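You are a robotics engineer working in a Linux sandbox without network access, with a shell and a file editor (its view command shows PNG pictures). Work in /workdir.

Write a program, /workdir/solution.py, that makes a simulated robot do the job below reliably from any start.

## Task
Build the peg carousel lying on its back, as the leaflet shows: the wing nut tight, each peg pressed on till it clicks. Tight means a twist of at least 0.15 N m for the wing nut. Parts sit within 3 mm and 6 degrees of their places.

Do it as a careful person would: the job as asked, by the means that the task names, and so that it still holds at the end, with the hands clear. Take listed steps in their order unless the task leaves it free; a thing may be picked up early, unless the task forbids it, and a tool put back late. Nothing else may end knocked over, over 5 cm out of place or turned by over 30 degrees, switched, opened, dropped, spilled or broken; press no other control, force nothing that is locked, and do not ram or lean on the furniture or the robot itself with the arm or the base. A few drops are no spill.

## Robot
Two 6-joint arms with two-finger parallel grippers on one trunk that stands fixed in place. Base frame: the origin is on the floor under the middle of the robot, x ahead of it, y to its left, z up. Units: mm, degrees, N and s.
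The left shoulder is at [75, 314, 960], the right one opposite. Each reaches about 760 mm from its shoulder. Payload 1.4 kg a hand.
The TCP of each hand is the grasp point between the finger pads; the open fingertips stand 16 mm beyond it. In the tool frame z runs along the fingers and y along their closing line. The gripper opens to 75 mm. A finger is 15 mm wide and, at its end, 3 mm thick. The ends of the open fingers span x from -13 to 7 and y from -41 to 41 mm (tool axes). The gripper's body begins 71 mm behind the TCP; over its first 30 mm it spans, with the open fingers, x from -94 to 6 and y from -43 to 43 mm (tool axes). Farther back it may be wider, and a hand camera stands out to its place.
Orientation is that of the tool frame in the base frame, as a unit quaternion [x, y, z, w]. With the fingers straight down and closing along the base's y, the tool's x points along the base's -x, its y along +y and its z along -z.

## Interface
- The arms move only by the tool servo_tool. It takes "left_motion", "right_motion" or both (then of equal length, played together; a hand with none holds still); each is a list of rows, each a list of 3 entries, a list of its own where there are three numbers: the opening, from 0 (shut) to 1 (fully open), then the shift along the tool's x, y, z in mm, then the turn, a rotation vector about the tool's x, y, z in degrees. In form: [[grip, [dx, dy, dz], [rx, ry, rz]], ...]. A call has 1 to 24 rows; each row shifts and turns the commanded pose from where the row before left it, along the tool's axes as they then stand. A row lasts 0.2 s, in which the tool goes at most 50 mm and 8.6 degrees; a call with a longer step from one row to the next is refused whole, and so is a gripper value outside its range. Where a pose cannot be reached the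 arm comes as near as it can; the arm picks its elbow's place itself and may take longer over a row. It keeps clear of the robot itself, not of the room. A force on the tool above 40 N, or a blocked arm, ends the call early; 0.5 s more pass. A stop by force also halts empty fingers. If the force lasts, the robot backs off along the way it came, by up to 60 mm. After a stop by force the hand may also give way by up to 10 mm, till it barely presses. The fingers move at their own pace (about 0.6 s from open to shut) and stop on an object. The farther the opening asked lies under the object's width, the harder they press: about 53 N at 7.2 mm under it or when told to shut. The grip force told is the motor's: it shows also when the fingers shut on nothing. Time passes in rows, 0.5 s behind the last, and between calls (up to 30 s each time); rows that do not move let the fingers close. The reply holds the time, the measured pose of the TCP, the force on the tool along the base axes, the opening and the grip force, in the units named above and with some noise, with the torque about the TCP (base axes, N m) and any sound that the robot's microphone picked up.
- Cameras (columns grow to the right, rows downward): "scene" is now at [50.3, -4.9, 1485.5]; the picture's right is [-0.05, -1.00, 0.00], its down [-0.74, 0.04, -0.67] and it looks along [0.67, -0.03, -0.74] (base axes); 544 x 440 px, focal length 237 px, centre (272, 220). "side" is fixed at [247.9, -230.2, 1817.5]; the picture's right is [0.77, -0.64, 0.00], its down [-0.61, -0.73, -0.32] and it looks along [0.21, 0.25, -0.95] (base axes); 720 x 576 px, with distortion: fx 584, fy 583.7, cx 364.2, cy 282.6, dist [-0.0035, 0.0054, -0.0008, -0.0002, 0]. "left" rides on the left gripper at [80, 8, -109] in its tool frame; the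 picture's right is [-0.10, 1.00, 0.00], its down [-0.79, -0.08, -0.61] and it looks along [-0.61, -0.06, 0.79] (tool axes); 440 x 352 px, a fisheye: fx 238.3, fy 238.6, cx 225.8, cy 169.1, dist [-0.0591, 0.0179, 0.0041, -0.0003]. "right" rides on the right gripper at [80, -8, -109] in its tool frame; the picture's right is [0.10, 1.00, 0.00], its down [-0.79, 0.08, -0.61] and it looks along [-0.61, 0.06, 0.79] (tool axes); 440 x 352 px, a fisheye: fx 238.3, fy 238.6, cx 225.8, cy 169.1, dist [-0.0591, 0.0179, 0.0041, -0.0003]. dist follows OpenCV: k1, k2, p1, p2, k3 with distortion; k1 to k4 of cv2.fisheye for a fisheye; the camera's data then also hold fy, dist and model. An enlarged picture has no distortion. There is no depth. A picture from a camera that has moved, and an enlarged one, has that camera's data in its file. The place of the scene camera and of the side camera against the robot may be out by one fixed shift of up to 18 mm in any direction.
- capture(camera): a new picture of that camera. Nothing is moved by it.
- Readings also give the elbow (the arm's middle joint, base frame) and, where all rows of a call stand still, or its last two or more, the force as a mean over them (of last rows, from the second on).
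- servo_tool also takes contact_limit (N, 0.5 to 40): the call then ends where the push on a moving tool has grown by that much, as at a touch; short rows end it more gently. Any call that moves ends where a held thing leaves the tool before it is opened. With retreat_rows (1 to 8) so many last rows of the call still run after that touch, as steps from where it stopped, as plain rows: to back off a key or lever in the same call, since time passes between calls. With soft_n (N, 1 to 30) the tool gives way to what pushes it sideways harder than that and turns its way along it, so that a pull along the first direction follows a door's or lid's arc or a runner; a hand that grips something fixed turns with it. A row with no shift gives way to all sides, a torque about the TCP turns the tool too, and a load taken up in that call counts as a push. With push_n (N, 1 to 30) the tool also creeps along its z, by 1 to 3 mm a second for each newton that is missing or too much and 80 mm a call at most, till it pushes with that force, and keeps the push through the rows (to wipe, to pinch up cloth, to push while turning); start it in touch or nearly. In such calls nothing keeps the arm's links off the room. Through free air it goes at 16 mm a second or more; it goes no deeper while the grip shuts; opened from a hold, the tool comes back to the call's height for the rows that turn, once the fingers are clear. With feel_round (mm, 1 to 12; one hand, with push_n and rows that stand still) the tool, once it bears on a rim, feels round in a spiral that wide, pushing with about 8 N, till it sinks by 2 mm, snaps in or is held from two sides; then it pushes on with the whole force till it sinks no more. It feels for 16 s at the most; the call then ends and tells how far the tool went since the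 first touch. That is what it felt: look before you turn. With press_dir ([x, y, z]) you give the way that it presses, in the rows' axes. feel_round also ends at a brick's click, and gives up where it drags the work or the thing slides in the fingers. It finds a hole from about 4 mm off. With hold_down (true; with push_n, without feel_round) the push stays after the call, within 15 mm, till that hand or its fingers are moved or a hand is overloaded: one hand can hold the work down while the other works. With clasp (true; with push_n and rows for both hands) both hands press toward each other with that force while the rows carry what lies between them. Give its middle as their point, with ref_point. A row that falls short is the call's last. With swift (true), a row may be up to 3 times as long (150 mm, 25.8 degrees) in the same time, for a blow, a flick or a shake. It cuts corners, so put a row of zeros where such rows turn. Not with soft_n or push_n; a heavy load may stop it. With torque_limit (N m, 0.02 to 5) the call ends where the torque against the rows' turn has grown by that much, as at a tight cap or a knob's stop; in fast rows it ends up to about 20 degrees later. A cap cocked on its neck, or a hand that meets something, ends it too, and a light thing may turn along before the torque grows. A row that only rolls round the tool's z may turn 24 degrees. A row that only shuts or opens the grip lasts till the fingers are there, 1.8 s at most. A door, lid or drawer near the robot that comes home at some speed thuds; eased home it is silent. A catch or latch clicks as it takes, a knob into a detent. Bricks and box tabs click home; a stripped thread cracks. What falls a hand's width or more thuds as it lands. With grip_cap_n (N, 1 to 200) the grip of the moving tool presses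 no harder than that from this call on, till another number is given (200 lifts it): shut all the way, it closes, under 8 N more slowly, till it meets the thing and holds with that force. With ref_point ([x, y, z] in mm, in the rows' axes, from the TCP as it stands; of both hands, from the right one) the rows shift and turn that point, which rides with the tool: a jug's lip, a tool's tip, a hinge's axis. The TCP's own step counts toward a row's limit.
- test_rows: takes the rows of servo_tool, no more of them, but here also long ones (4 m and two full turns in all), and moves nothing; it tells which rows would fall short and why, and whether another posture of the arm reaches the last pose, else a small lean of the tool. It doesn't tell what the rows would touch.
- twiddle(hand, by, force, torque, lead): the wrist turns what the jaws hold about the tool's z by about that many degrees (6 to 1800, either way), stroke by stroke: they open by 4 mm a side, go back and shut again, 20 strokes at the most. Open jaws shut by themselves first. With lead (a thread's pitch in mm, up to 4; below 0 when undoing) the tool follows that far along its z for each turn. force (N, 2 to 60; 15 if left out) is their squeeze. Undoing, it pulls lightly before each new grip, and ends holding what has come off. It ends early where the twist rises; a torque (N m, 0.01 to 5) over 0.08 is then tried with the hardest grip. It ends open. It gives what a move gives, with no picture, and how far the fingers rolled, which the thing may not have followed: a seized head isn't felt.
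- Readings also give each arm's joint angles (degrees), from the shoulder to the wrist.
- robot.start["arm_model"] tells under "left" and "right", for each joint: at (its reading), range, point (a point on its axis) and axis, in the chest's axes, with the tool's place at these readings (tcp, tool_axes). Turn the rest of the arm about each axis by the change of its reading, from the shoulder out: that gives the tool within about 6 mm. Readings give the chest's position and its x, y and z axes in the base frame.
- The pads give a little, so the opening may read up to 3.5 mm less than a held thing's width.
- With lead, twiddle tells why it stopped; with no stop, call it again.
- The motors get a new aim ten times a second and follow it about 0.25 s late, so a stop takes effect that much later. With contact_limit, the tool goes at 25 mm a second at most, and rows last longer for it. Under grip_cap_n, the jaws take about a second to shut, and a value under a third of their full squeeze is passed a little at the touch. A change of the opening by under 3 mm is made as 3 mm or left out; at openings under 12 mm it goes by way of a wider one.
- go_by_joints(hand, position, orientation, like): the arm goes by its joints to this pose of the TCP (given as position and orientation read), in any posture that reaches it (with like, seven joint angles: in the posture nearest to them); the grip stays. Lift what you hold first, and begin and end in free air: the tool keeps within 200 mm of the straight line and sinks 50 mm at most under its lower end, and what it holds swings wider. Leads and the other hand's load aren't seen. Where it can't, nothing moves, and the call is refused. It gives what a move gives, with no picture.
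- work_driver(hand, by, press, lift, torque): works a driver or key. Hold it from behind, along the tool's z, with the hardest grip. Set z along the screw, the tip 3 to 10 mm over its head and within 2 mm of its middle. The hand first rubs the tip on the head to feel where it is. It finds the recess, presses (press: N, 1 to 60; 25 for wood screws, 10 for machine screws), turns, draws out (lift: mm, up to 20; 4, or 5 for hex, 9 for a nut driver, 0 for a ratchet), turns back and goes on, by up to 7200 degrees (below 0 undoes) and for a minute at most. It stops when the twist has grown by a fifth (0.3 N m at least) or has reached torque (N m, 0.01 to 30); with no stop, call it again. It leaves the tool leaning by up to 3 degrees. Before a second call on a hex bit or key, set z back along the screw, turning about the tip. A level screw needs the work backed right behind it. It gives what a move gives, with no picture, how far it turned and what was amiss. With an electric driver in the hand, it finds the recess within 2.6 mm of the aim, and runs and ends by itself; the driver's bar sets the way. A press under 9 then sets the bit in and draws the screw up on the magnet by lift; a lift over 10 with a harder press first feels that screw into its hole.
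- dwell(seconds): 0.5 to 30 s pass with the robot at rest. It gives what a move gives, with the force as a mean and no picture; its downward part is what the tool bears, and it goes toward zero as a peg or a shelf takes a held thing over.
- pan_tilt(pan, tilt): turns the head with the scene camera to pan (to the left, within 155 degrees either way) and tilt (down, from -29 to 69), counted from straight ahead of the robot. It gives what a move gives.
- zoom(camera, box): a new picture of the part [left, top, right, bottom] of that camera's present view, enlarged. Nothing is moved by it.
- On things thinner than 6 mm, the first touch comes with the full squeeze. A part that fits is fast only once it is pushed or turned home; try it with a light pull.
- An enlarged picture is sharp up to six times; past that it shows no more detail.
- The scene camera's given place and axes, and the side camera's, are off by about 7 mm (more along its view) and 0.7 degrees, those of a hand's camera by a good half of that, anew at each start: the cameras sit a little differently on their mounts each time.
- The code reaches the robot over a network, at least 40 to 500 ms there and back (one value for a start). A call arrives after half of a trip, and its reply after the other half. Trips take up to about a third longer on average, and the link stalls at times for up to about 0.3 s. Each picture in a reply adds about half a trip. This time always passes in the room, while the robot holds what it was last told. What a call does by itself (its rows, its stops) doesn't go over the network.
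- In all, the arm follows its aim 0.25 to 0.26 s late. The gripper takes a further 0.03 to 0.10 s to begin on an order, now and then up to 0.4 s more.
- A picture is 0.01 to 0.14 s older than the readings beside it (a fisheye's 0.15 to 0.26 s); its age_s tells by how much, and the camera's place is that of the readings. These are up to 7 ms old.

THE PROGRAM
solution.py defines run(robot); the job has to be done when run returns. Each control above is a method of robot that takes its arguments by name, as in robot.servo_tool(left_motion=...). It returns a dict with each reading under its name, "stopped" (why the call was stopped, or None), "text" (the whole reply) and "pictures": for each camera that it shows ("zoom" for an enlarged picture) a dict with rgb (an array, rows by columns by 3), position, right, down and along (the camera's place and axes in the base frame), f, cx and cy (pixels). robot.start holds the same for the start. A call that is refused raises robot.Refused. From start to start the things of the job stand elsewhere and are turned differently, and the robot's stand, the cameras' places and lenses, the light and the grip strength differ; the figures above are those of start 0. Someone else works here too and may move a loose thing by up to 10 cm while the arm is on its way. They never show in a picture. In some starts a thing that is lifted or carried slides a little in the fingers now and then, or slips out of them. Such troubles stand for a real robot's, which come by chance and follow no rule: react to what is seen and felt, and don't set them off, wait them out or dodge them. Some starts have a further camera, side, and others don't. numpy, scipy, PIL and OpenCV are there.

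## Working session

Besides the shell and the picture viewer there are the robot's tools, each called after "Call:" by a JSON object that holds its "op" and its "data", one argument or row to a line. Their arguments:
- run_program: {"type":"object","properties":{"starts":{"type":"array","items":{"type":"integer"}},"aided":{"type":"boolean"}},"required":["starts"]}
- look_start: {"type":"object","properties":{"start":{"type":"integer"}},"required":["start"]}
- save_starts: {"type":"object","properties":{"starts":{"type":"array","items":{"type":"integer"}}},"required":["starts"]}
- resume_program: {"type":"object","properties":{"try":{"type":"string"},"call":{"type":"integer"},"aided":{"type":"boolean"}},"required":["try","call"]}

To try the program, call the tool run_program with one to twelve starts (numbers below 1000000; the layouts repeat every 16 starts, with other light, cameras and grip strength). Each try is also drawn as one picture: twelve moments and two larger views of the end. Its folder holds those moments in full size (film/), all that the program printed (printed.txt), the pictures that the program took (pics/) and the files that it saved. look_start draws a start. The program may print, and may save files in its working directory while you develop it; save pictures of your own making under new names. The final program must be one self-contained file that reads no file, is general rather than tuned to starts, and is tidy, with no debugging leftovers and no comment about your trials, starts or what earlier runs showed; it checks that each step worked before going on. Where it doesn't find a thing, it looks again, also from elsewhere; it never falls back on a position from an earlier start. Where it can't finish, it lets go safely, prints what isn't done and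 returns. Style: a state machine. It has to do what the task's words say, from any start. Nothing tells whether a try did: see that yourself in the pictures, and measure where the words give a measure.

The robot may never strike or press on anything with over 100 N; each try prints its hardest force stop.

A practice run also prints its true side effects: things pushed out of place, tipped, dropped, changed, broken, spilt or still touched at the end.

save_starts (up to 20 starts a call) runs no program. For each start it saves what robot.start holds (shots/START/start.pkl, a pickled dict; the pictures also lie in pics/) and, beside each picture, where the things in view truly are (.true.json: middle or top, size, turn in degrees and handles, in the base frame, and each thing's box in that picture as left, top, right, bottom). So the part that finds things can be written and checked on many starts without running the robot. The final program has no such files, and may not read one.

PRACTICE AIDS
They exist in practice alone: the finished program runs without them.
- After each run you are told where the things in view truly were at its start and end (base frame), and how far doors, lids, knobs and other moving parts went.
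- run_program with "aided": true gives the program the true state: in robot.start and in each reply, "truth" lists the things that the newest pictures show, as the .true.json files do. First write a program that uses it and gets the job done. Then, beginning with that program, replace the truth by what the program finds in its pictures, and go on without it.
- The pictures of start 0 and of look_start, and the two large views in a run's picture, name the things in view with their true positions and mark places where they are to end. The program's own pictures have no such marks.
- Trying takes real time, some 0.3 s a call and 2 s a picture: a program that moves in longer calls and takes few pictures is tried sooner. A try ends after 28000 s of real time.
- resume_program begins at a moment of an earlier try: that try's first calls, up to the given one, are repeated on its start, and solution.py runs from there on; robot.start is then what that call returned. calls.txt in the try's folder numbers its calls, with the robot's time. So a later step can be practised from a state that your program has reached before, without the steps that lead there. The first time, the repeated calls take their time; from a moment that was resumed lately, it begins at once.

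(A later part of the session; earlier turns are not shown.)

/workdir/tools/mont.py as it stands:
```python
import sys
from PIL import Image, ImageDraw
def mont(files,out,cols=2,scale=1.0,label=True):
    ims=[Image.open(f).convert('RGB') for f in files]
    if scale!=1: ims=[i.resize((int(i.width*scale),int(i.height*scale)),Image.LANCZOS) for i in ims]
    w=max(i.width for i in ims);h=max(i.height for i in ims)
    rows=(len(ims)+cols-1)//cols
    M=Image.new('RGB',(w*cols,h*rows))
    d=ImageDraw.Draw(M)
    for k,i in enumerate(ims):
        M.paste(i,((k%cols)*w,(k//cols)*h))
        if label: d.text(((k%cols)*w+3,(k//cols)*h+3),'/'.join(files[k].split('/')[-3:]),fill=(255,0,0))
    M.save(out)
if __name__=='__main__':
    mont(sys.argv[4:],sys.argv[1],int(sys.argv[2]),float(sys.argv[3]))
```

Call:
{"op": "run_program", "data": {
  "starts": [0]
}}

```text
start 0: the program ran to its end; ended at 47 s after 36 calls; force stops 0; side effects: none; picture: runs/008_start0/film.png
truly, at the start (base frame, mm): carousel hub middle [474.0, 116.0, 761.0], turned 79.0 degrees; carousel arm middle [414.0, 337.0, 758.0], turned -95.0 degrees; carousel arm middle [457.0, 333.0, 758.0], turned -95.0 degrees; carousel arm middle [500.0, 330.0, 758.0], turned -95.0 degrees; carousel arm middle [543.0, 326.0, 758.0], turned -95.0 degrees; carousel arm middle [586.0, 323.0, 758.0], turned -95.0 degrees; carousel arm middle [629.0, 319.0, 758.0], turned -95.0 degrees; locking disc middle [623.0, -160.0, 749.0], turned -91.0 degrees; swivel peg middle [463.0, -133.0, 781.0], turned -91.0 degrees; swivel peg middle [462.0, -208.0, 781.0], turned -91.0 degrees; swivel peg middle [462.0, -283.0, 781.0], turned -91.0 degrees; swivel peg middle [533.0, -134.0, 781.0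], turned -91.0 degrees; swivel peg middle [532.0, -209.0, 781.0], turned -91.0 degrees; swivel peg middle [532.0, -284.0, 781.0], turned -91.0 degrees; wing nut middle [622.0, -265.0, 755.0], turned -91.0 degrees; arm tray middle [522.0, 328.0, 746.0], turned -95.0 degrees
truly, at the end (base frame, mm): carousel hub middle [474.0, 116.0, 761.0], turned 79.0 degrees; carousel arm middle [414.0, 337.0, 758.0], turned -95.0 degrees; carousel arm middle [457.0, 333.0, 758.0], turned -95.0 degrees; carousel arm middle [500.0, 330.0, 758.0], turned -95.0 degrees; carousel arm middle [543.0, 326.0, 758.0], turned -95.0 degrees; carousel arm middle [586.0, 323.0, 758.0], turned -95.0 degrees; carousel arm middle [629.0, 319.0, 758.0], turned -95.0 degrees; locking disc middle [623.0, -160.0, 749.0], turned -91.0 degrees; swivel peg middle [463.0, -133.0, 781.0], turned -91.0 degrees; swivel peg middle [462.0, -208.0, 781.0], turned -91.0 degrees; swivel peg middle [462.0, -283.0, 781.0], turned -91.0 degrees; swivel peg middle [533.0, -134.0, 781.0], turned -91.0 degrees; swivel peg middle [532.0, -209.0, 781.0], turned -91.0 degrees; swivel peg middle [532.0, -284.0, 781.0], turned -91.0 degrees; wing nut middle [622.0, -265.0, 755.0], turned -91.0 degrees; peg tray middle [547.0, -209.0, 746.0], turned -91.0 degrees
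 left [420.   0. 860.] err [1.7 2.  4.8] [-1.6 -0.7 -0.7] F [-4.5, 4.2, -0.6] w 74.9 clk 3.7 None
 left [420.   0. 860.] err [-2.3  3.6  4.3] [-0.8 -0.  -0.6] F [-7.0, 7.1, -1.8] w 74.9 clk 5.2 None
 left [420.   0. 860.] err [-2.1  3.5  4.4] [-0.9  0.  -0.6] F [-6.7, 5.9, -1.6] w 74.9 clk 7.1 None
 left [420.   0. 860.] err [-1.9  3.2  4.6] [-0.8 -0.1 -0.6] F [-6.0, 5.0, -0.7] w 52.9 clk 10.2 None
 left [420.   0. 860.] err [-1.8  3.1  4.6] [-0.5 -0.2 -0.5] F [-4.8, 4.1, -0.1] w 29.9 clk 13.2 None
 left [420.   0. 860.] err [-1.1  3.5  4.7] [-0.7 -0.2 -0.4] F [-4.8, 4.1, -1.1] w 11.9 clk 16.3 None
 left [420.   0. 860.] err [-1.1  3.2  4.7] [-0.7 -0.2 -0.4] F [-5.3, 4.7, 0.0] w 0.0 clk 19.6 None
 left [380. 130. 900.] err [ 9.7 -4.6 -2.4] [ 0.5 -0.8  1.2] F [5.7, -1.7, 0.3] w 38.2 clk 22.3 None
 right [ 380. -110.  900.] err [-0.3 -5.5  0.3] [-2.1  1.2 -2.8] F [-1.0, -0.4, 1.5] w 74.9 clk 26.1 None
 right [ 380. -110.  900.] err [-0.8 -2.2  1.2] [-1.   0.1 -0.8] F [-2.1, -0.4, 0.4] w 74.9 clk 27.5 None
 left [380.  60. 880.] err [1.1 3.6 2. ] [ 0.4 -0.5 -1.6] F [-6.1, 2.5, -1.6] w 38.2 clk 28.8 None
 left [380.  60. 880.] err [1.5 0.4 3.3] [ 0.2 -0.5 -0.7] F [-6.3, 4.8, -1.4] w 38.2 clk 30.2 None
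[163. 127. 298. 235.] 3.05 times; it has an f, cx and cy of its own (440, 440, 3)
 left [380.  60. 880.] err [-0.8 -0.5 -5.9] [ 1.   0.7 -2.1] F [4.5, -3.7, 0.4] w 38.2 clk 33.0 None
 left [380.  60. 880.] err [-0.5 -0.9 -5.9] [ 1.   0.7 -0.9] F [3.0, -2.4, -1.1] w 38.2 clk 34.4 None
[163. 127. 298. 235.] 3.05 times; it has an f, cx and cy of its own (440, 440, 3)
 left [380.  60. 880.] err [-1.6 -0.2 -6.6] [ 1.   0.8 -1.6] F [5.6, -3.7, 0.4] w 38.2 clk 37.6 None
 left [380.  60. 880.] err [-0.8 -0.2 -6.7] [ 1.   0.8 -0.7] F [4.5, -3.5, 0.6] w 38.2 clk 39.0 None
[163. 127. 298. 235.] 3.05 times; it has an f, cx and cy of its own (440, 440, 3)
 left [380.  60. 880.] err [-1.2  3.5 -7.1] [1.4 0.7 3.1] F [5.1, -4.6, -0.6] w 38.2 clk 44.4 None
 left [380.  60. 880.] err [ 1.7  2.6 -6.9] [1.1 0.5 1. ] F [2.3, -2.6, -0.6] w 38.2 clk 45.9 None
[163. 127. 298. 235.] 3.05 times; it has an f, cx and cy of its own (440, 440, 3)
```

```bash
cd /workdir; d=$(ls -d runs/* | tail -1); echo $d; z=($(ls $d/pics/*zoom.png)); python3 tools/mont.py v/a.png 3 1 ${z[@]}; cat ${z[0]%.png}.json
```

```text
runs/008_start0
{"position": [338.2, 60.9, 957.3], "right": [0.5898, 0.8076, 0.0039], "down": [0.5372, -0.3959, 0.7447], "along": [0.6029, -0.4372, -0.6673], "f": 338.1, "cx": 221.7, "cy": 140.4, "age_s": 0.248}
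```

View /workdir/v/a.png

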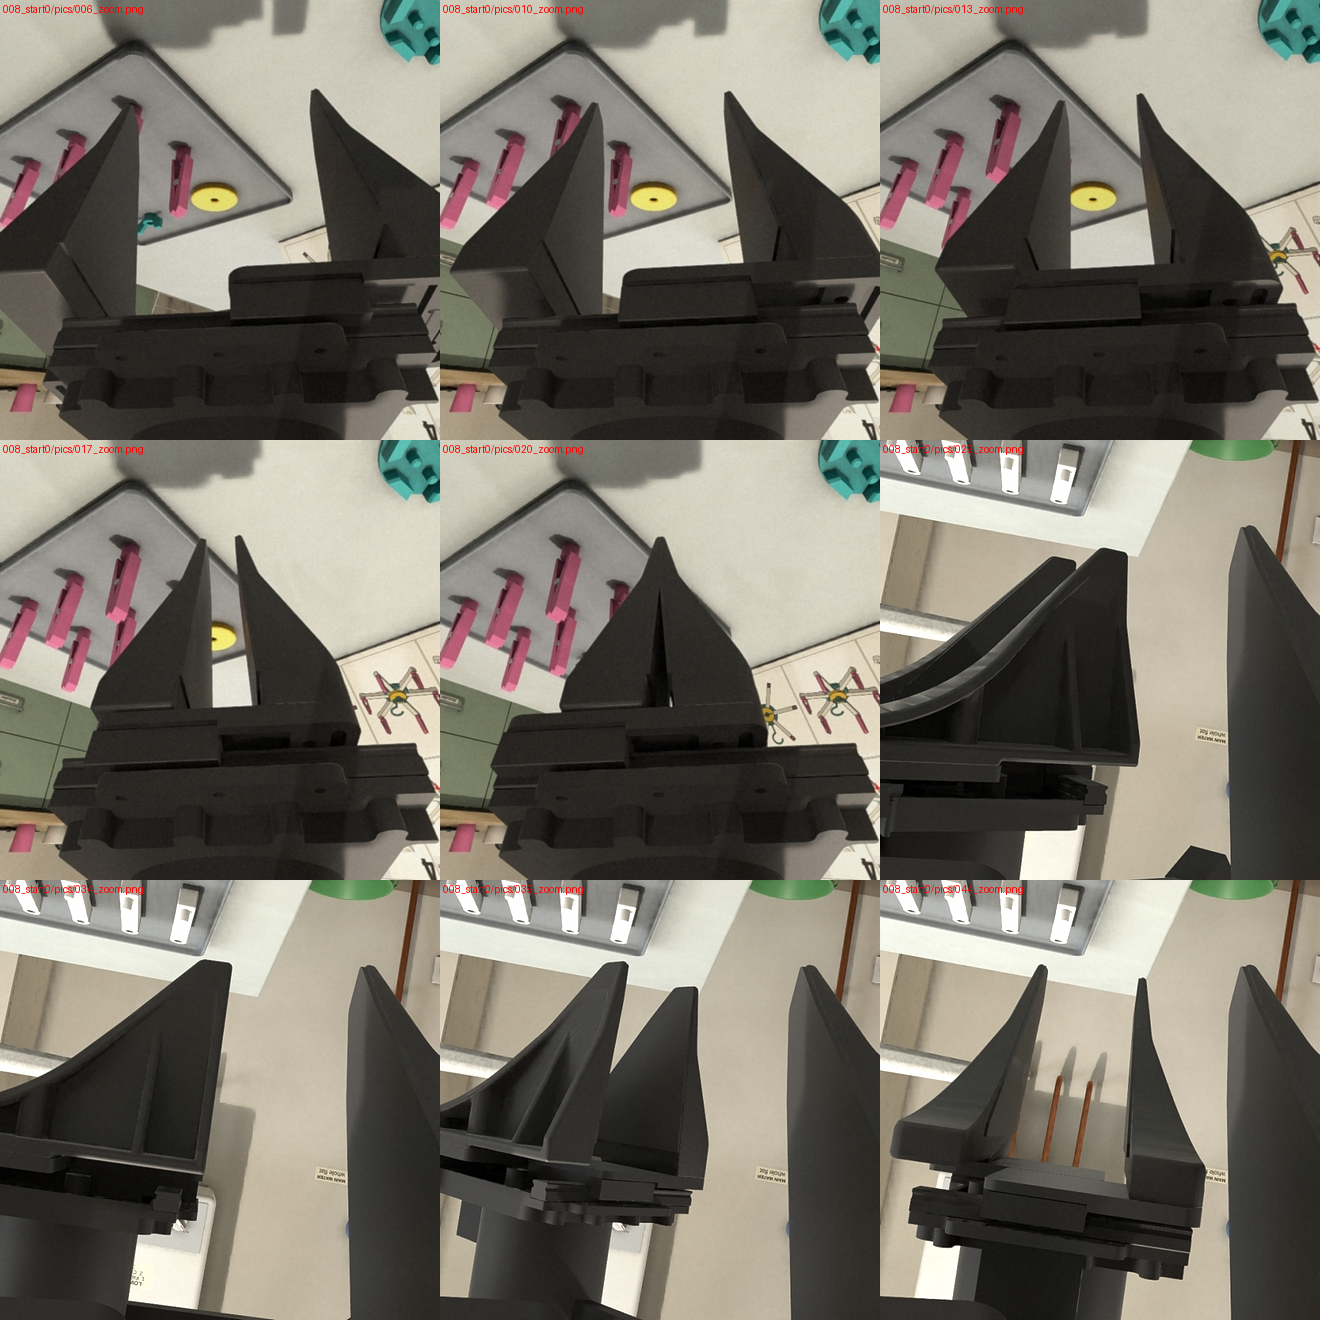

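```bash
cd /workdir; mkdir -p src; cat > src/a_head.py <<'EOF'
import itertools

import cv2
import numpy as np
from scipy import ndimage
from scipy.spatial import ConvexHull
from scipy.spatial.transform import Rotation

# ---------------------------------------------------------------------------------------------
# Poses (4 x 4 matrices; mm and degrees)
# ---------------------------------------------------------------------------------------------
UP = np.array([0.0, 0.0, 1.0])


def unit(v):
    v = np.asarray(v, float)
    return v / (np.linalg.norm(v, axis=-1, keepdims=True) + 1e-12)


def wrap(angle, period=360.0):
    return (angle + period / 2) % period - period / 2


def rot(vector):
    return Rotation.from_rotvec(vector, degrees=True).as_matrix()


def rotvec(matrix):
    return Rotation.from_matrix(matrix[:3, :3]).as_rotvec(degrees=True)


def pose(place=(0, 0, 0), turn=None):
    T = np.eye(4)
    T[:3, 3] = place
    if turn is not None:
        T[:3, :3] = turn
    return T


def flat(x, y, z, yaw):
    return pose((x, y, z), rot((0, 0, yaw)))


def inv(T):
    return pose(-T[:3, :3].T @ T[:3, 3], T[:3, :3].T)


def apply(T, points):
    return np.asarray(points, float) @ T[:3, :3].T + T[:3, 3]


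def shifted(T, by):
    return pose(T[:3, 3] + by, T[:3, :3])


def yaw_of(T):
    return np.degrees(np.arctan2(T[1, 0], T[0, 0]))


def angle_between(a, b):
    return np.degrees(np.arccos(np.clip(unit(a) @ unit(b), -1, 1)))


def turn_onto(a, b):
    """The shortest rotation that takes direction a to direction b."""
    return rot(unit(np.cross(a, b)) * angle_between(a, b))


def heading(yaw):
    return np.array([np.cos(np.radians(yaw)), np.sin(np.radians(yaw)), 0.0])


def tool_turn(yaw, pitch=0.0, roll=0.0):
    """Fingers down, the camera looking toward `yaw`; a pitch leans the fingertips that way too."""
    return rot((0, 0, yaw)) @ rot((0, 180 - pitch, 0)) @ rot((roll, 0, 0))


EOF
cat > src/b_shapes.py <<'EOF'
# ---------------------------------------------------------------------------------------------
# Shapes: each part is a set of convex solids, with points sampled along their edges
# ---------------------------------------------------------------------------------------------
NOTHING, TEAL, PINK, YELLOW, WHITE, BLACK, STEEL = range(7)
CHROMA = {TEAL: (-1.0, 0.55, 0.45), PINK: (0.85, -1.0, 0.15), YELLOW: (0.55, 0.45, -1.0)}


class Solid:
    """A convex body: its face planes, and edge points with the normals of the faces that meet."""

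    def __init__(self, corners, colour, spacing=1.2):
        corners = np.asarray(corners, float)
        hull = ConvexHull(corners)
        self.colour = colour
        self.corners = corners[hull.vertices]
        self.planes = hull.equations[np.unique(hull.equations.round(3) + 0.0, axis=0,
                                               return_index=True)[1]]
        self.middle = (corners.max(0) + corners.min(0)) / 2
        self.radius = np.linalg.norm(corners - self.middle, axis=1).max()
        edges = []
        for face, (triangle, others) in enumerate(zip(hull.simplices, hull.neighbors)):
            for k, other in enumerate(others):
                n1, n2 = hull.equations[face, :3], hull.equations[other, :3]
                if other < face or n1 @ n2 > 0.9995:
                    continue
                a, b = corners[np.delete(triangle, k)]
                count = max(1, int(np.linalg.norm(b - a) / spacing))
                for share in (np.arange(count) + 0.5) / count:
                    edges.append([a + share * (b - a), unit(b - a), n1, n2])
        self.edges = np.array(edges)


def ring(radius, z, at=(0, 0), sides=24):
    a = (np.arange(sides) + 0.5) * 2 * np.pi / sides
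    radius = radius / np.cos(np.pi / sides) ** 0.8
    return np.c_[at[0] + radius * np.cos(a), at[1] + radius * np.sin(a), np.full(sides, z)]


def lathe(profile, colour, at=(0, 0), sides=24):
    return Solid(np.vstack([ring(r, z, at, sides) for r, z in profile]), colour)


def slab(outline, half, colour, spacing=1.2):
    """An outline in the x-z plane, drawn out to both sides along y."""
    return Solid([(x, y, z) for x, z in outline for y in (-half, half)], colour, spacing)


def rod(a, b, radius, colour):
    a, b = np.array(a, float), np.array(b, float)
    end = ring(radius, 0, sides=20) @ turn_onto(UP, b - a).T
    return Solid(np.vstack([a + end, b + end]), colour, 2.0)


def rim(radius, z, slope=0.0, at=(0, 0), count=28):
    """The edge of a hole in a top face; `slope` is the rise of the hole's wall normal."""
    out = np.array([heading(a) for a in np.arange(count) * 360 / count])
    return np.stack([out * radius + (at[0], at[1], z), np.cross(UP, out),
                     np.tile(UP, (count, 1)), unit(slope * UP - out)], axis=1)


class Shape:
    def __init__(self, solids, rims=(), mute=()):
        """Solids listed in `mute` hide what is behind them, but their own edges are not used."""
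        self.solids = list(solids) + list(mute)
        self.colour = solids[0].colour
        self.edges = np.vstack([s.edges for s in solids] + list(rims))
        self.is_rim = np.arange(len(self.edges)) >= sum(len(s.edges) for s in solids)
        self.corners = np.vstack([s.corners for s in solids])

    def cast(self, origin, rays):
        """Distance, face normal and colour where each ray first meets the shape."""
        depth = np.full(len(rays), np.inf)
        normal = np.zeros((len(rays), 3))
        colour = np.zeros(len(rays), int)
        for solid in self.solids:
            to = solid.middle - origin
            near = np.flatnonzero(to @ to - (rays @ to) ** 2 < solid.radius ** 2)
            if not len(near):
                continue
            slope = rays[near] @ solid.planes[:, :3].T
            slope[np.abs(slope) < 1e-9] = 1e-9
            t = -(solid.planes[:, :3] @ origin + solid.planes[:, 3] + 0.02) / slope
            entries = np.where(slope < 0, t, -np.inf)
            enter = entries.max(1)
            hit = (enter < np.where(slope > 0, t, np.inf).min(1)) & (0 < enter) & (enter < depth[near])
            depth[near[hit]] = enter[hit]
            normal[near[hit]] = solid.planes[entries[hit].argmax(1), :3]
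            colour[near[hit]] = solid.colour
        return depth, normal, colour


EOF
cat > src/d_view.py <<'EOF'
# ---------------------------------------------------------------------------------------------
# Pictures, and fitting shapes to their edges
# ---------------------------------------------------------------------------------------------
class View:
    """A picture without distortion, with the pose of its camera."""

    def __init__(self, picture):
        self.rgb = np.ascontiguousarray(picture["rgb"][..., :3], np.float32)
        self.f = picture["f"]
        self.centre = np.array([picture["cx"], picture["cy"]]) - 0.5
        axes = np.array([picture["right"], picture["down"], picture["along"]]).T
        self.camera = pose(picture["position"], Rotation.from_matrix(axes).as_matrix())
        self.size = np.array(self.rgb.shape[1::-1])
        self.screens = []

    def project(self, points):
        local = apply(inv(self.camera), points)
        return self.f * local[..., :2] / np.maximum(local[..., 2:], 1e-3) + self.centre

    def rays(self, pixels):
        pixels = np.asarray(pixels, float)
        local = np.concatenate([(pixels - self.centre) / self.f, np.ones(pixels.shape[:-1] + (1,))], -1)
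        return unit(local) @ self.camera[:3, :3].T

    def at_height(self, pixels, z):
        rays, eye = self.rays(pixels), self.camera[:3, 3]
        return eye + rays * (z - eye[2]) / np.minimum(rays[..., 2:], -1e-3)

    def contains(self, pixels, margin=0):
        return np.all((pixels >= margin) & (pixels <= self.size - 1 - margin), axis=-1)

    def sample(self, pixels, image=None):
        pixels = np.asarray(pixels, np.float32)
        return cv2.remap(self.rgb if image is None else image, pixels[..., 0], pixels[..., 1],
                         cv2.INTER_LINEAR, borderMode=cv2.BORDER_REPLICATE)

    def cast(self, things, pixels):
        """What the listed (shape, pose) pairs put at these pixels: distance, normal, colour."""
        rays = self.rays(pixels)
        depth = np.full(len(rays), np.inf)
        normal = np.zeros((len(rays), 3))
        colour = np.zeros(len(rays), int)
        for shape, T in things:
            d, n, c = shape.cast(apply(inv(T), self.camera[:3, 3]), rays @ T[:3, :3])
            nearer = d < depth
            depth[nearer], normal[nearer], colour[nearer] = d[nearer], n[nearer] @ T[:3, :3].T, c[nearer]
        return depth, normal, colour


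class Edges:
    """The visible edge points of a posed shape, with the contrast to be expected across each."""

    def __init__(self, view, shape, T, others=(), outline_only=False, most=700):
        eye = apply(inv(T), view.camera[:3, 3])
        point, along, n1, n2 = shape.edges.transpose(1, 0, 2)
        front1, front2 = ((unit(eye - point) * n).sum(1) > 0 for n in (n1, n2))
        sharp = (n1 * n2).sum(1) < 0.9
        keep = (front1 != front2) | (front1 & sharp & (not outline_only))
        keep &= view.contains(view.project(apply(T, point)), 4)
        index = np.flatnonzero(keep)
        index = index[np.linspace(0, len(index) - 1, min(len(index), 2 * most)).astype(int)]
        point, along, is_rim = point[index], along[index], shape.is_rim[index]
        world = apply(T, point)
        pixel = view.project(world)
        tangent = view.project(apply(T, point + 0.1 * along)) - pixel
        across = unit(tangent)[:, ::-1] * (1, -1)
        distance = np.linalg.norm(world - view.camera[:3, 3], axis=1)
        things = [(shape, T)] + list(others) + view.screens
        steps = np.array([0, -1, 1, -3, 3])[:, None, None]
        depth, normal, colour = (a.reshape((5, len(index)) + a.shape[1:]) for a in
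                                 view.cast(things, (pixel + steps * across).reshape(-1, 2)))
        seen = (depth[0] > distance - 0.4) & np.all(depth[3:] > distance - 6, axis=0)
        seen &= ~np.any(colour == BLACK, axis=0)
        seen &= np.linalg.norm(tangent, axis=1) > 0.025 * view.f / distance
        own = colour[1:3] == shape.colour
        outline = own[0] != own[1]
        crease = own[0] & own[1] & ((normal[1] * normal[2]).sum(1) < 0.9)
        light = normal[1:3, :, 2]
        self.weights = np.zeros((len(index), 3))
        self.signed = np.ones(len(index), bool)
        inward = np.where(own[1], 1.0, -1.0)
        if shape.colour in CHROMA:
            self.weights[outline] = np.outer(inward, CHROMA[shape.colour])[outline]
        else:
            self.weights[outline] = inward[outline, None] / 3
            self.signed[outline] = np.where(own[1], light[1], light[0])[outline] > 0.6
        self.weights[crease] = np.where(light[1] > light[0], 1.0, -1.0)[crease, None] / 3
        self.signed[crease] = np.abs(light[1] - light[0])[crease] > 0.2
        to_top = view.project(apply(T, point - 0.1 * n2[index] * (1, 1, 0))) - pixel
        self.weights[is_rim] = np.sign((to_top * across).sum(1))[is_rim, None] / 3
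        self.signed[is_rim] = True
        use = seen & (outline | ((crease | is_rim) & (not outline_only)))
        self.point, self.along = point[use], along[use]
        self.weights, self.signed, self.outline = self.weights[use], self.signed[use], outline[use]

    def locate(self, view, T):
        pixel = view.project(apply(T, self.point))
        tangent = unit(view.project(apply(T, self.point + 0.1 * self.along)) - pixel)
        return pixel, tangent, tangent[:, ::-1] * (1, -1)

    def search(self, view, T, reach):
        """Where the picture has its best fitting edge across each point, and how strong it is."""
        pixel, tangent, across = self.locate(view, T)
        step = 0.5 if reach < 8 else 1.0
        offsets = np.arange(-reach - 3, reach + 3.01, step)
        line = pixel[:, None] + offsets[:, None] * across[:, None]
        rgb = sum(view.sample(line + k * tangent[:, None]) for k in (-1.3, 0, 1.3)) / 3
        slope = ndimage.gaussian_filter1d(np.einsum("nkc,nc->nk", rgb, self.weights),
                                          0.9 / step, axis=1, order=1) / step
        slope = np.where(self.signed[:, None], slope, np.abs(slope))
        contrast = slope / (ndimage.uniform_filter1d(rgb.mean(2), int(5 / step), axis=1) + 25)
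        peak = (slope > np.roll(slope, 1, 1)) & (slope >= np.roll(slope, -1, 1)) & (np.abs(offsets) <= reach)
        merit = peak * np.sqrt(np.clip(contrast, 0, 0.1)) * np.exp(-(offsets / reach) ** 2)
        best = np.clip(merit.argmax(1), 1, len(offsets) - 2)
        rows = np.arange(len(best))
        before, at, after = (slope[rows, best + k] for k in (-1, 0, 1))
        fine = np.clip(0.5 * (before - after) / np.minimum(before - 2 * at + after, -1e-6), -1, 1)
        strength = np.where(merit[rows, best] > 0, np.clip((contrast[rows, best] - 0.006) / 0.03, 0, 1), 0)
        return pixel + (offsets[best] + fine * step)[:, None] * across, across, strength


class Fit:
    """A fitted pose, with the number of edge points in view and the share that the picture has."""

    def __init__(self, T, count=0, share=0.0, spread=None):
        self.T, self.count, self.share = T, count, share
        self.spread = np.eye(6) * 1e4 if spread is None else spread

    def good(self, share=0.55, count=40):
        return self.share >= share and self.count >= count


def fit_shape(view, shape, start, slack, others=(), reaches=(16, 8, 4, 3, 2.5), prior=None):
    """Moves a shape from `start` till its edges lie on those of the picture.

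    `slack` is how far it may stray from the prior: mm along, then degrees about, its own axes."""
    T = start.copy()
    prior = start if prior is None else prior
    stiffness = np.diag(np.r_[1 / np.square(slack), 4.0])
    for reach in reaches:
        edges = Edges(view, shape, T, others, outline_only=reach > 6 and shape.colour in CHROMA)
        if len(edges.point) < 12:
            return Fit(T)
        bright = edges.signed * np.sign(edges.weights.sum(1).round(3))
        bleed = 0.0
        for _ in range(2):
            target, across, strength = edges.search(view, T, reach)
            for narrowing in (1.0, 0.7, 0.5, 0.5):
                local = apply(inv(view.camera) @ T, edges.point)
                pixel = view.f * local[:, :2] / local[:, 2:] + view.centre
                miss = ((target - pixel) * across).sum(1) - bleed * bright
                pull = np.c_[across, -(across * local[:, :2]).sum(1) / local[:, 2]] * view.f / local[:, 2:]
                pull = pull @ view.camera[:3, :3].T @ T[:3, :3]
                J = np.c_[pull, np.radians(np.cross(edges.point, pull)), bright]
                weight = strength * np.clip(1 - (miss / (reach * narrowing * 1.3)) ** 2, 0, 1) ** 2
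                weight = weight / (0.35 * reach) ** 2 * min(1.0, 150 / len(miss))
                off = inv(prior) @ T
                H = J.T @ (J * weight[:, None]) + stiffness
                move = np.linalg.solve(H, J.T @ (weight * miss)
                                       - stiffness @ np.r_[off[:3, 3], rotvec(off), bleed])
                T = T @ pose(move[:3], rot(move[3:6]))
                bleed += move[6]
    found = (np.abs(miss) < 1.3) & (strength > 0.1)
    return Fit(T, len(found), found.mean(), np.linalg.inv(H)[:6, :6])


EOF
cat > dev/cad.py <<'EOF'
import numpy as np
exec(open('/workdir/src/a_head.py').read()); exec(open('/workdir/src/b_shapes.py').read()); exec(open('/workdir/src/d_view.py').read())
import json
from PIL import Image
def load(f):
    p=json.load(open(f[:-4]+'.json')); p['rgb']=np.array(Image.open(f).convert('RGB')); return View(p)
def draw(v,items,scale=2,others=()):
    im=cv2.resize(v.rgb,None,fx=scale,fy=scale,interpolation=cv2.INTER_CUBIC).clip(0,255).astype(np.uint8)
    for sh,T in items:
        e=Edges(v,sh,T,[o for o in list(items)+list(others) if o[1] is not T])
        if not len(e.point): continue
        px,t,a=e.locate(v,T); tg,_,s=e.search(v,T,3)
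        ok=(np.linalg.norm(tg-px,axis=1)<1.3)&(s>0.1)
        for p,o in zip(px,ok):
            cv2.circle(im,tuple((((p+0.5)*scale-0.5)*16).astype(int)),12,(0,0,255) if o else (255,0,0),-1,cv2.LINE_AA,4)
    return im
def save(ims,f,cols=2):
    h=max(i.shape[0] for i in ims);w=max(i.shape[1] for i in ims)
    M=np.zeros((h*((len(ims)+cols-1)//cols),w*cols,3),np.uint8)
    for k,i in enumerate(ims): M[k//cols*h:k//cols*h+i.shape[0],k%cols*w:k%cols*w+i.shape[1]]=i
    Image.fromarray(M).save(f)
def hub(d):
    so=[lathe([(d['R'],0),(d['R'],d['t'])],TEAL,sides=72), lathe([(d['sr'],d['t']),(d['sr'],45-d['sc']),(d['sr2'],45)],TEAL)]
    for k in range(6):
        so.append(lathe([(d['pr'],d['t']),(d['pr'],d['ph']-d['pc']),(d['pr2'],d['ph'])],TEAL,at=heading(60*k)[:2]*d['pR']))
        pts=[]
        for z,ai,g in ((d['t'],d['wi'],d['g']),(d['wh']-d['wc'],d['wi'],d['g']),(d['wh'],d['wi2'],d['g2'])):
            for a in (ai,d['wo']):
                y=a*np.tan(np.pi/6)-g/np.cos(np.pi/6)
                pts+=[(a,y,z),(a,-y,z)]
        so.append(Solid(apply(flat(0,0,0,60*k+30),pts),TEAL))
    return Shape(so,mute=[rod(heading(30)*38+UP*3,heading(30)*72+UP*3,3.3,BLACK)])
def arm(d):
    so=[slab([(d['b0'],d['f']),(d['b1'],d['f']),(d['b0'],d['h']),(d['b1'],d['h'])],d['w'],WHITE),
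        lathe([(d['er'],d['f']),(d['er'],d['h'])],WHITE,sides=36),
        lathe([(d['sr'],d['h']),(d['sr'],28-d['sc']),(d['sr2'],28)],WHITE,at=(d['sx'],0)),
        slab([(d['f0'],0),(d['f1'],0),(d['f0'],d['f']),(d['f1'],d['f'])],d['fw'],WHITE),
        slab([(d['f2'],0),(d['f3'],0),(d['f2'],d['f']),(d['f3'],d['f'])],d['fw'],WHITE)]
    return Shape(so,rims=[rim(d['hr'],d['h'])])
def peg(d):
    so=[lathe([(d['r'],0),(d['r'],d['h1']),(d['r2'],d['h2'])],PINK,sides=32)]
    for s in (-1,1):
        so.append(slab([(s*d['x0'],d['z0']),(s*d['x0i'],d['z0']),(s*d['x1i'],d['z1']),(s*d['x1'],d['z1'])],d['w'],PINK))
        so.append(slab([(s*d['x1i'],d['z1']),(s*d['x1'],d['z1']),(s*d['x2'],d['z2']),(s*d['x3'],d['z3']),(s*0.05,d['z4']),(s*0.05,d['z5'])],d['w'],PINK))
    return Shape(so,mute=[rod((0,-d['w']-0.3,d['z1']),(0,d['w']+0.3,d['z1']),3,STEEL)])
def disc(d):
    return Shape([lathe([(28,0),(28,10-d['c']),(d['r2'],10)],YELLOW,sides=60)],rims=[rim(d['hr'],10,1.0)])
def nut(d):
    so=[lathe([(d['r'],0),(d['r'],d['h'])],TEAL,sides=32)]
    for s in (-1,1):
        so.append(slab([(s*d['x0'],d['z0']),(s*21,d['z1']),(s*d['x2'],22),(s*d['x3'],22),(s*d['x0'],d['z4'])],d['w'],TEAL))
    return Shape(so,rims=[rim(d['hr'],d['h'])])
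def refine(build,d,obs,free,rounds=6,slack=(20,20,20,10,10,10)):
    "obs: list of [view,T]; joint least squares on the dimensions and poses"
    for it in range(rounds):
        sh=build(d); Hs=np.eye(len(free))*1.0; gs=np.zeros(len(free))
        pert=[]
        for k in free:
            d2=dict(d); d2[k]+=0.03; pert.append(build(d2))
        from scipy.spatial import cKDTree
        tree=cKDTree(np.c_[sh.edges[:,0]])
        disp=[]
        for s2 in pert:
            key=lambda e:np.c_[e[:,0],20*np.abs(e[:,1]),5*(e[:,2]+e[:,3])]
            j=cKDTree(key(s2.edges)).query(key(sh.edges))[1]
            dd=s2.edges[j,0]-sh.edges[:,0]; dd-=sh.edges[:,1]*(dd*s2.edges[j,1]).sum(1)[:,None]*np.sign((sh.edges[:,1]*s2.edges[j,1]).sum(1))[:,None]
            dd[np.linalg.norm(dd,axis=1)>0.1]=0
            disp.append(dd/0.03)
        sc=[]
        for o in obs:
            v,T=o
            reach=6 if it<rounds//2 else 3
            f=fit_shape(v,sh,T,slack,reaches=(6,4) if reach==6 else (3,2.5)); o[1]=T=f.T; sc.append(round(f.share,2))
            e=Edges(v,sh,T); tg,ac,st=e.search(v,T,reach); px=v.project(apply(T,e.point))
            idx=tree.query(e.point)[1]
            miss=((tg-px)*ac).sum(1); local=apply(inv(v.camera)@T,e.point)
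            pull=np.c_[ac,-(ac*local[:,:2]).sum(1)/local[:,2]]*v.f/local[:,2:]@v.camera[:3,:3].T@T[:3,:3]
            Jp=np.c_[pull,np.radians(np.cross(e.point,pull))]; Jd=np.array([(pull*dd[idx]).sum(1) for dd in disp]).T
            w=st*np.clip(1-(miss/reach)**2,0,1)**2
            A=np.linalg.inv(Jp.T@(Jp*w[:,None])+np.eye(6)*1e-2); B=Jd.T@(Jp*w[:,None])
            Hs+=Jd.T@(Jd*w[:,None])-B@A@B.T; gs+=Jd.T@(w*miss)-B@A@(Jp.T@(w*miss))
        st=np.linalg.solve(Hs,gs)
        for k,x in zip(free,st): d[k]+=float(np.clip(x,-0.7,0.7))
    print(sc); print({k:round(x,2) for k,x in d.items()})
    return d
def pnp(v,P,px):
    K=np.array([[v.f,0,v.centre[0]],[0,v.f,v.centre[1]],[0,0,1]])
    ok,r,t=cv2.solvePnP(np.array(P,float),np.array(px,float),K,None,flags=cv2.SOLVEPNP_SQPNP)
    return v.camera@pose(t.ravel(),cv2.Rodrigues(r)[0])
EOF
cat > dev/fithub.py <<'EOF'
exec(open('/workdir/dev/cad.py').read())
import time
np.set_printoptions(precision=1,suppress=True)
d=dict(R=41,t=4,sr=4,sc=1.3,sr2=2.7,pr=3.3,pr2=2.1,ph=19,pc=1.3,pR=20.7,wi=29.5,wi2=30.7,wo=38,g=6.5,g2=8,wh=19,wc=2.5)
sh=hub(d); obs=[]
T0=flat(510.5,109,740,139)
for f in ['006_start0/pics/003','006_start0/pics/008','006_start0/pics/013','006_start0/pics/018','002_start0/pics/015','002_start0/pics/006']:
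    v=load(f'runs/{f}_zoom.png')
    m=(v.rgb@np.array(CHROMA[TEAL])/(v.rgb.mean(2)+10)>0.2).astype(np.uint8)
    m=cv2.morphologyEx(m,cv2.MORPH_OPEN,np.ones((25,25),np.uint8))
    n,l,s,c=cv2.connectedComponentsWithStats(m); k=1+s[1:,4].argmax()
    p=v.at_height(c[k],750); T=flat(p[0],p[1],740,139)
    t=time.time(); r=fit_shape(v,sh,T,(20,20,20,6,6,10),reaches=(24,24,16,16,8,8,5)); print(f,r.T[:3,3],rotvec(r.T@inv(T0)),r.count,round(r.share,2),time.time()-t)
    obs.append([v,r.T])
d=refine(hub,d,obs,[k for k in d if k!='R'],rounds=10)
save([draw(v,[(hub(d),T)],1.5) for v,T in obs[:4]],'v/a.png')
for v,T in obs: print(T[:3,3],rotvec(T@inv(T0)))
EOF
python3 dev/fithub.py
```

```text
006_start0/pics/003 [507.7 117.9 737.3] [ 1.   0.6 -3. ] 1168 0.42 0.12620091438293457
006_start0/pics/008 [513.1 112.7 729.5] [ 2.7  3.5 -3.1] 996 0.46 0.12187671661376953
006_start0/pics/013 [511.3 109.5 724.6] [ 2.4  2.9 -0.1] 980 0.41 0.12230563163757324
006_start0/pics/018 [480.6  90.3 738.2] [-0.2  3.2  2.6] 790 0.07 0.07180142402648926
002_start0/pics/015 [511.5 106.1 735.4] [-1.9  1.3 -1.8] 1295 0.34 0.08330392837524414
002_start0/pics/006 [503.3 105.5 740.4] [0.7 0.5 0.1] 1100 0.53 0.0812215805053711
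[np.float64(0.63), np.float64(0.86), np.float64(0.87), np.float64(0.1), np.float64(0.83), np.float64(0.92)]
{'R': 41, 't': 3.36, 'sr': 3.87, 'sc': 2.51, 'sr2': 3.22, 'pr': 3.36, 'pr2': 2.22, 'ph': 15.92, 'pc': 1.31, 'pR': 21.07, 'wi': 30.81, 'wi2': 31.1, 'wo': 38.27, 'g': 7.6, 'g2': 9.02, 'wh': 15.85, 'wc': 2.11}
[507.6 117.9 739.2] [ 1.7  2.1 -1.8]
[512.9 112.9 731.8] [ 1.3  1.7 -1.7]
[510.2 111.7 727.9] [ 0.7  2.1 -1.4]
[482.   89.1 747.8] [-3.2  1.1  0.3]
[511.4 105.9 738.2] [ 0.5 -0.5 -0.1]
[503.4 105.3 742. ] [ 0.6 -0.3 -0.6]
```

View /workdir/v/a.png

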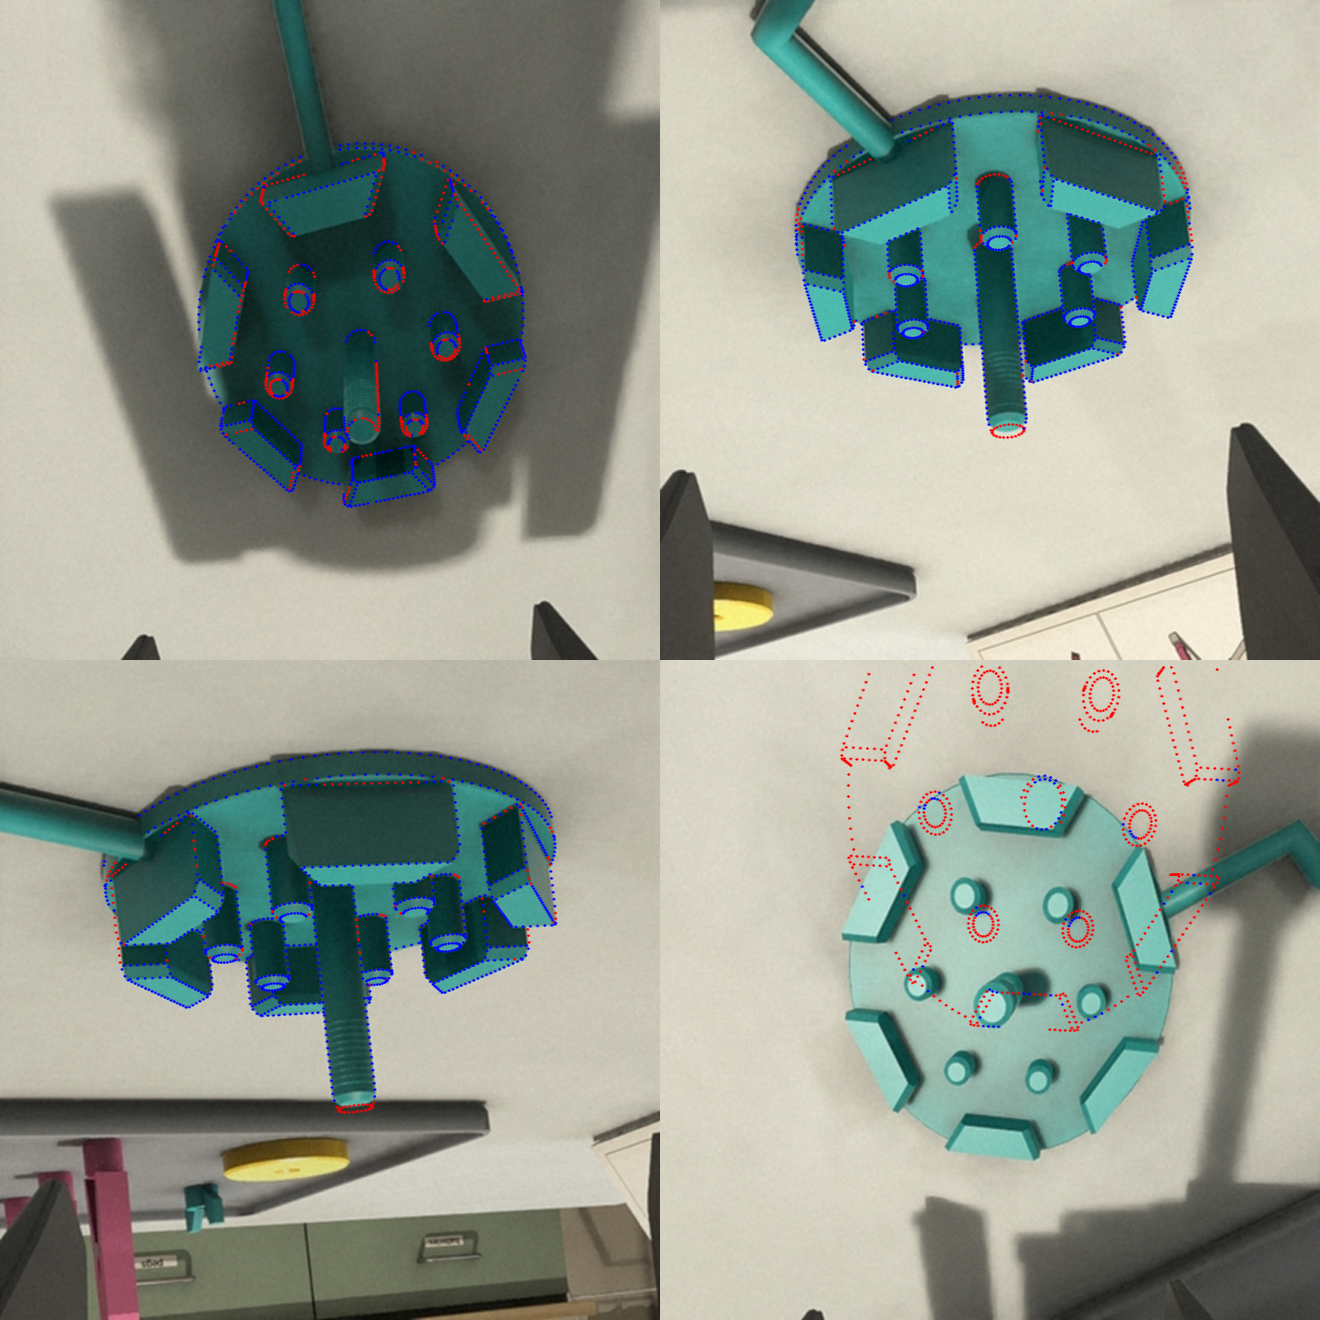

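```bash
cd /workdir; sed -i "s/45-d\['sc'\]),(d\['sr2'\],45)/d['H']-d['sc']),(d['sr2'],d['H'])/" dev/cad.py
cat > dev/fitall.py <<'EOF'
exec(open('/workdir/dev/cad.py').read())
np.set_printoptions(precision=1,suppress=True)
L=lambda f:load(f'runs/{f}_zoom.png')
d={'R': 41, 't': 3.5, 'sr': 3.9, 'sc': 1.2, 'sr2': 2.8, 'pr': 3.36, 'pr2': 2.22, 'ph': 15.92, 'pc': 1.31, 'pR': 21, 'wi': 30.81, 'wi2': 31.1, 'wo': 38.27, 'g': 7.6, 'g2': 9.02, 'wh': 15.85, 'wc': 2.11,'H':44}
sh=hub(d); obs=[]
for f in ['006_start0/pics/003','006_start0/pics/008','006_start0/pics/013','006_start0/pics/018','002_start0/pics/015','002_start0/pics/006']:
    v=L(f)
    m=(v.rgb@np.array(CHROMA[TEAL])/(v.rgb.mean(2)+10)>0.1).astype(np.uint8)
    m=cv2.morphologyEx(m,cv2.MORPH_OPEN,np.ones((25,25),np.uint8))
    n,l,s,c=cv2.connectedComponentsWithStats(m); k=1+s[1:,4].argmax()
    p=v.at_height(c[k],750); T=flat(p[0],p[1],740,139)
    r=fit_shape(v,sh,T,(20,20,20,6,6,10),reaches=(24,24,16,16,8,8,5)); obs.append([v,r.T])
d=refine(hub,d,obs,[k for k in d if k!='pR'],rounds=10)
ims=[draw(v,[(hub(d),T)],1) for v,T in obs[2:4]]
# arm
d=dict(b0=6,b1=105,f=4,h=18,w=6,er=7,sr=3.4,sr2=2.2,sc=1.3,sx=97,f0=24,f1=32,f2=89,f3=104,fw=5,hr=3.7)
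k=440/644.0; obs=[]
def init(f,P,px,o,k=k):
    v=L(f); T=pnp(v,P,(np.array(px,float)-o)*k); return [v,T]
obs.append(init('006_start0/pics/023',[(0,0,18),(97,0,28),(105,-6,18),(105,-6,4),(6,-6,4),(105,6,18)],[(512,278),(108,333),(63,281),(66,230),(491,214),(77,304)],(0,0)))
obs.append(init('006_start0/pics/042',[(0,0,18),(97,0,28),(105,-6,18),(105,6,18),(6,-6,18),(6,6,18)],[(977,750),(995,1158),(976,1169),(1015,1168),(949,785),(1009,785)],(644,644)))
v=L('006_start0/pics/042'); obs.append([v,obs[1][1]@flat(0,43,0,0)])
v=L('006_start0/pics/023'); obs.append([v,obs[0][1]@flat(0,43,0,0)])
v=L('002_start0/pics/017')
for px in ((60,330),(240,221),(503,64)):
    p=v.at_height(px,762); obs.append([v,flat(p[0],p[1],744,-95)])
for o in obs: 
    r=fit_shape(o[0],arm(d),o[1],(3,3,3,3,3,3),reaches=(8,6,4)); o[1]=r.T; print(r.T[:3,3],yaw_of(r.T),r.T[:3,2],round(r.share,2))
v=L('006_start0/pics/046'); p=v.at_height(np.array([1623-1288,975-644])*k,762); T=obs[1][1].copy(); T[:3,3]=p-T[:3,2]*18
obs.append([v,fit_shape(v,arm(d),T,(5,5,10,1,1,3),reaches=(16,8,6,4)).T])
v=L('006_start0/pics/053'); p=v.at_height(np.array([352,1702-1288])*k,772); T=flat(0,0,0,-95); T[:3,3]=p-apply(T,(97,0,28))
obs.append([v,fit_shape(v,arm(d),T,(5,5,10,4,4,4),reaches=(24,16,16,8,6,4)).T])
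d=refine(arm,d,obs,[k for k in d if k not in('b1',)],rounds=10)
ims+=[draw(obs[i][0],[(arm(d),obs[i][1])],1) for i in (0,1,7,8)]
save(ims,'v/a.png',3)
EOF
python3 dev/fitall.py
```

```text
[np.float64(0.62), np.float64(0.88), np.float64(0.89), np.float64(0.9), np.float64(0.83), np.float64(0.92)]
{'R': 40.88, 't': 3.35, 'sr': 3.88, 'sc': 1.29, 'sr2': 2.79, 'pr': 3.35, 'pr2': 2.21, 'ph': 15.84, 'pc': 1.31, 'pR': 21, 'wi': 30.7, 'wi2': 30.98, 'wo': 38.14, 'g': 7.57, 'g2': 8.97, 'wh': 15.78, 'wc': 2.11, 'H': 43.87}
[420.5 384.7 730.9] -98.49517562420426 [0. 0. 1.] 0.82
[418.9 389.4 743.6] -96.84407698576558 [ 0.  -0.1  1. ] 0.77
[460.4 384.6 739.9] -96.47169283842187 [ 0.1 -0.   1. ] 0.8
[464.5 380.1 728.7] -97.58448039325253 [0. 0. 1.] 0.83
[416.9 379.8 745.1] -94.74752263982275 [0. 0. 1.] 0.79
[503.3 373.4 744.9] -94.88598739938908 [-0.  0.  1.] 0.76
[630.9 363.6 745. ] -95.09383186419223 [0. 0. 1.] 0.81
[np.float64(0.97), np.float64(0.84), np.float64(0.94), np.float64(0.88), np.float64(0.89), np.float64(0.92), np.float64(0.95), np.float64(0.99), np.float64(0.76)]
{'b0': 5.39, 'b1': 105, 'f': 4.07, 'h': 17.36, 'w': 6.92, 'er': 7.5, 'sr': 3.5, 'sr2': 2.29, 'sc': 1.09, 'sx': 95.85, 'f0': 22.4, 'f1': 33.55, 'f2': 88.9, 'f3': 104.34, 'fw': 5.95, 'hr': 3.82}
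```

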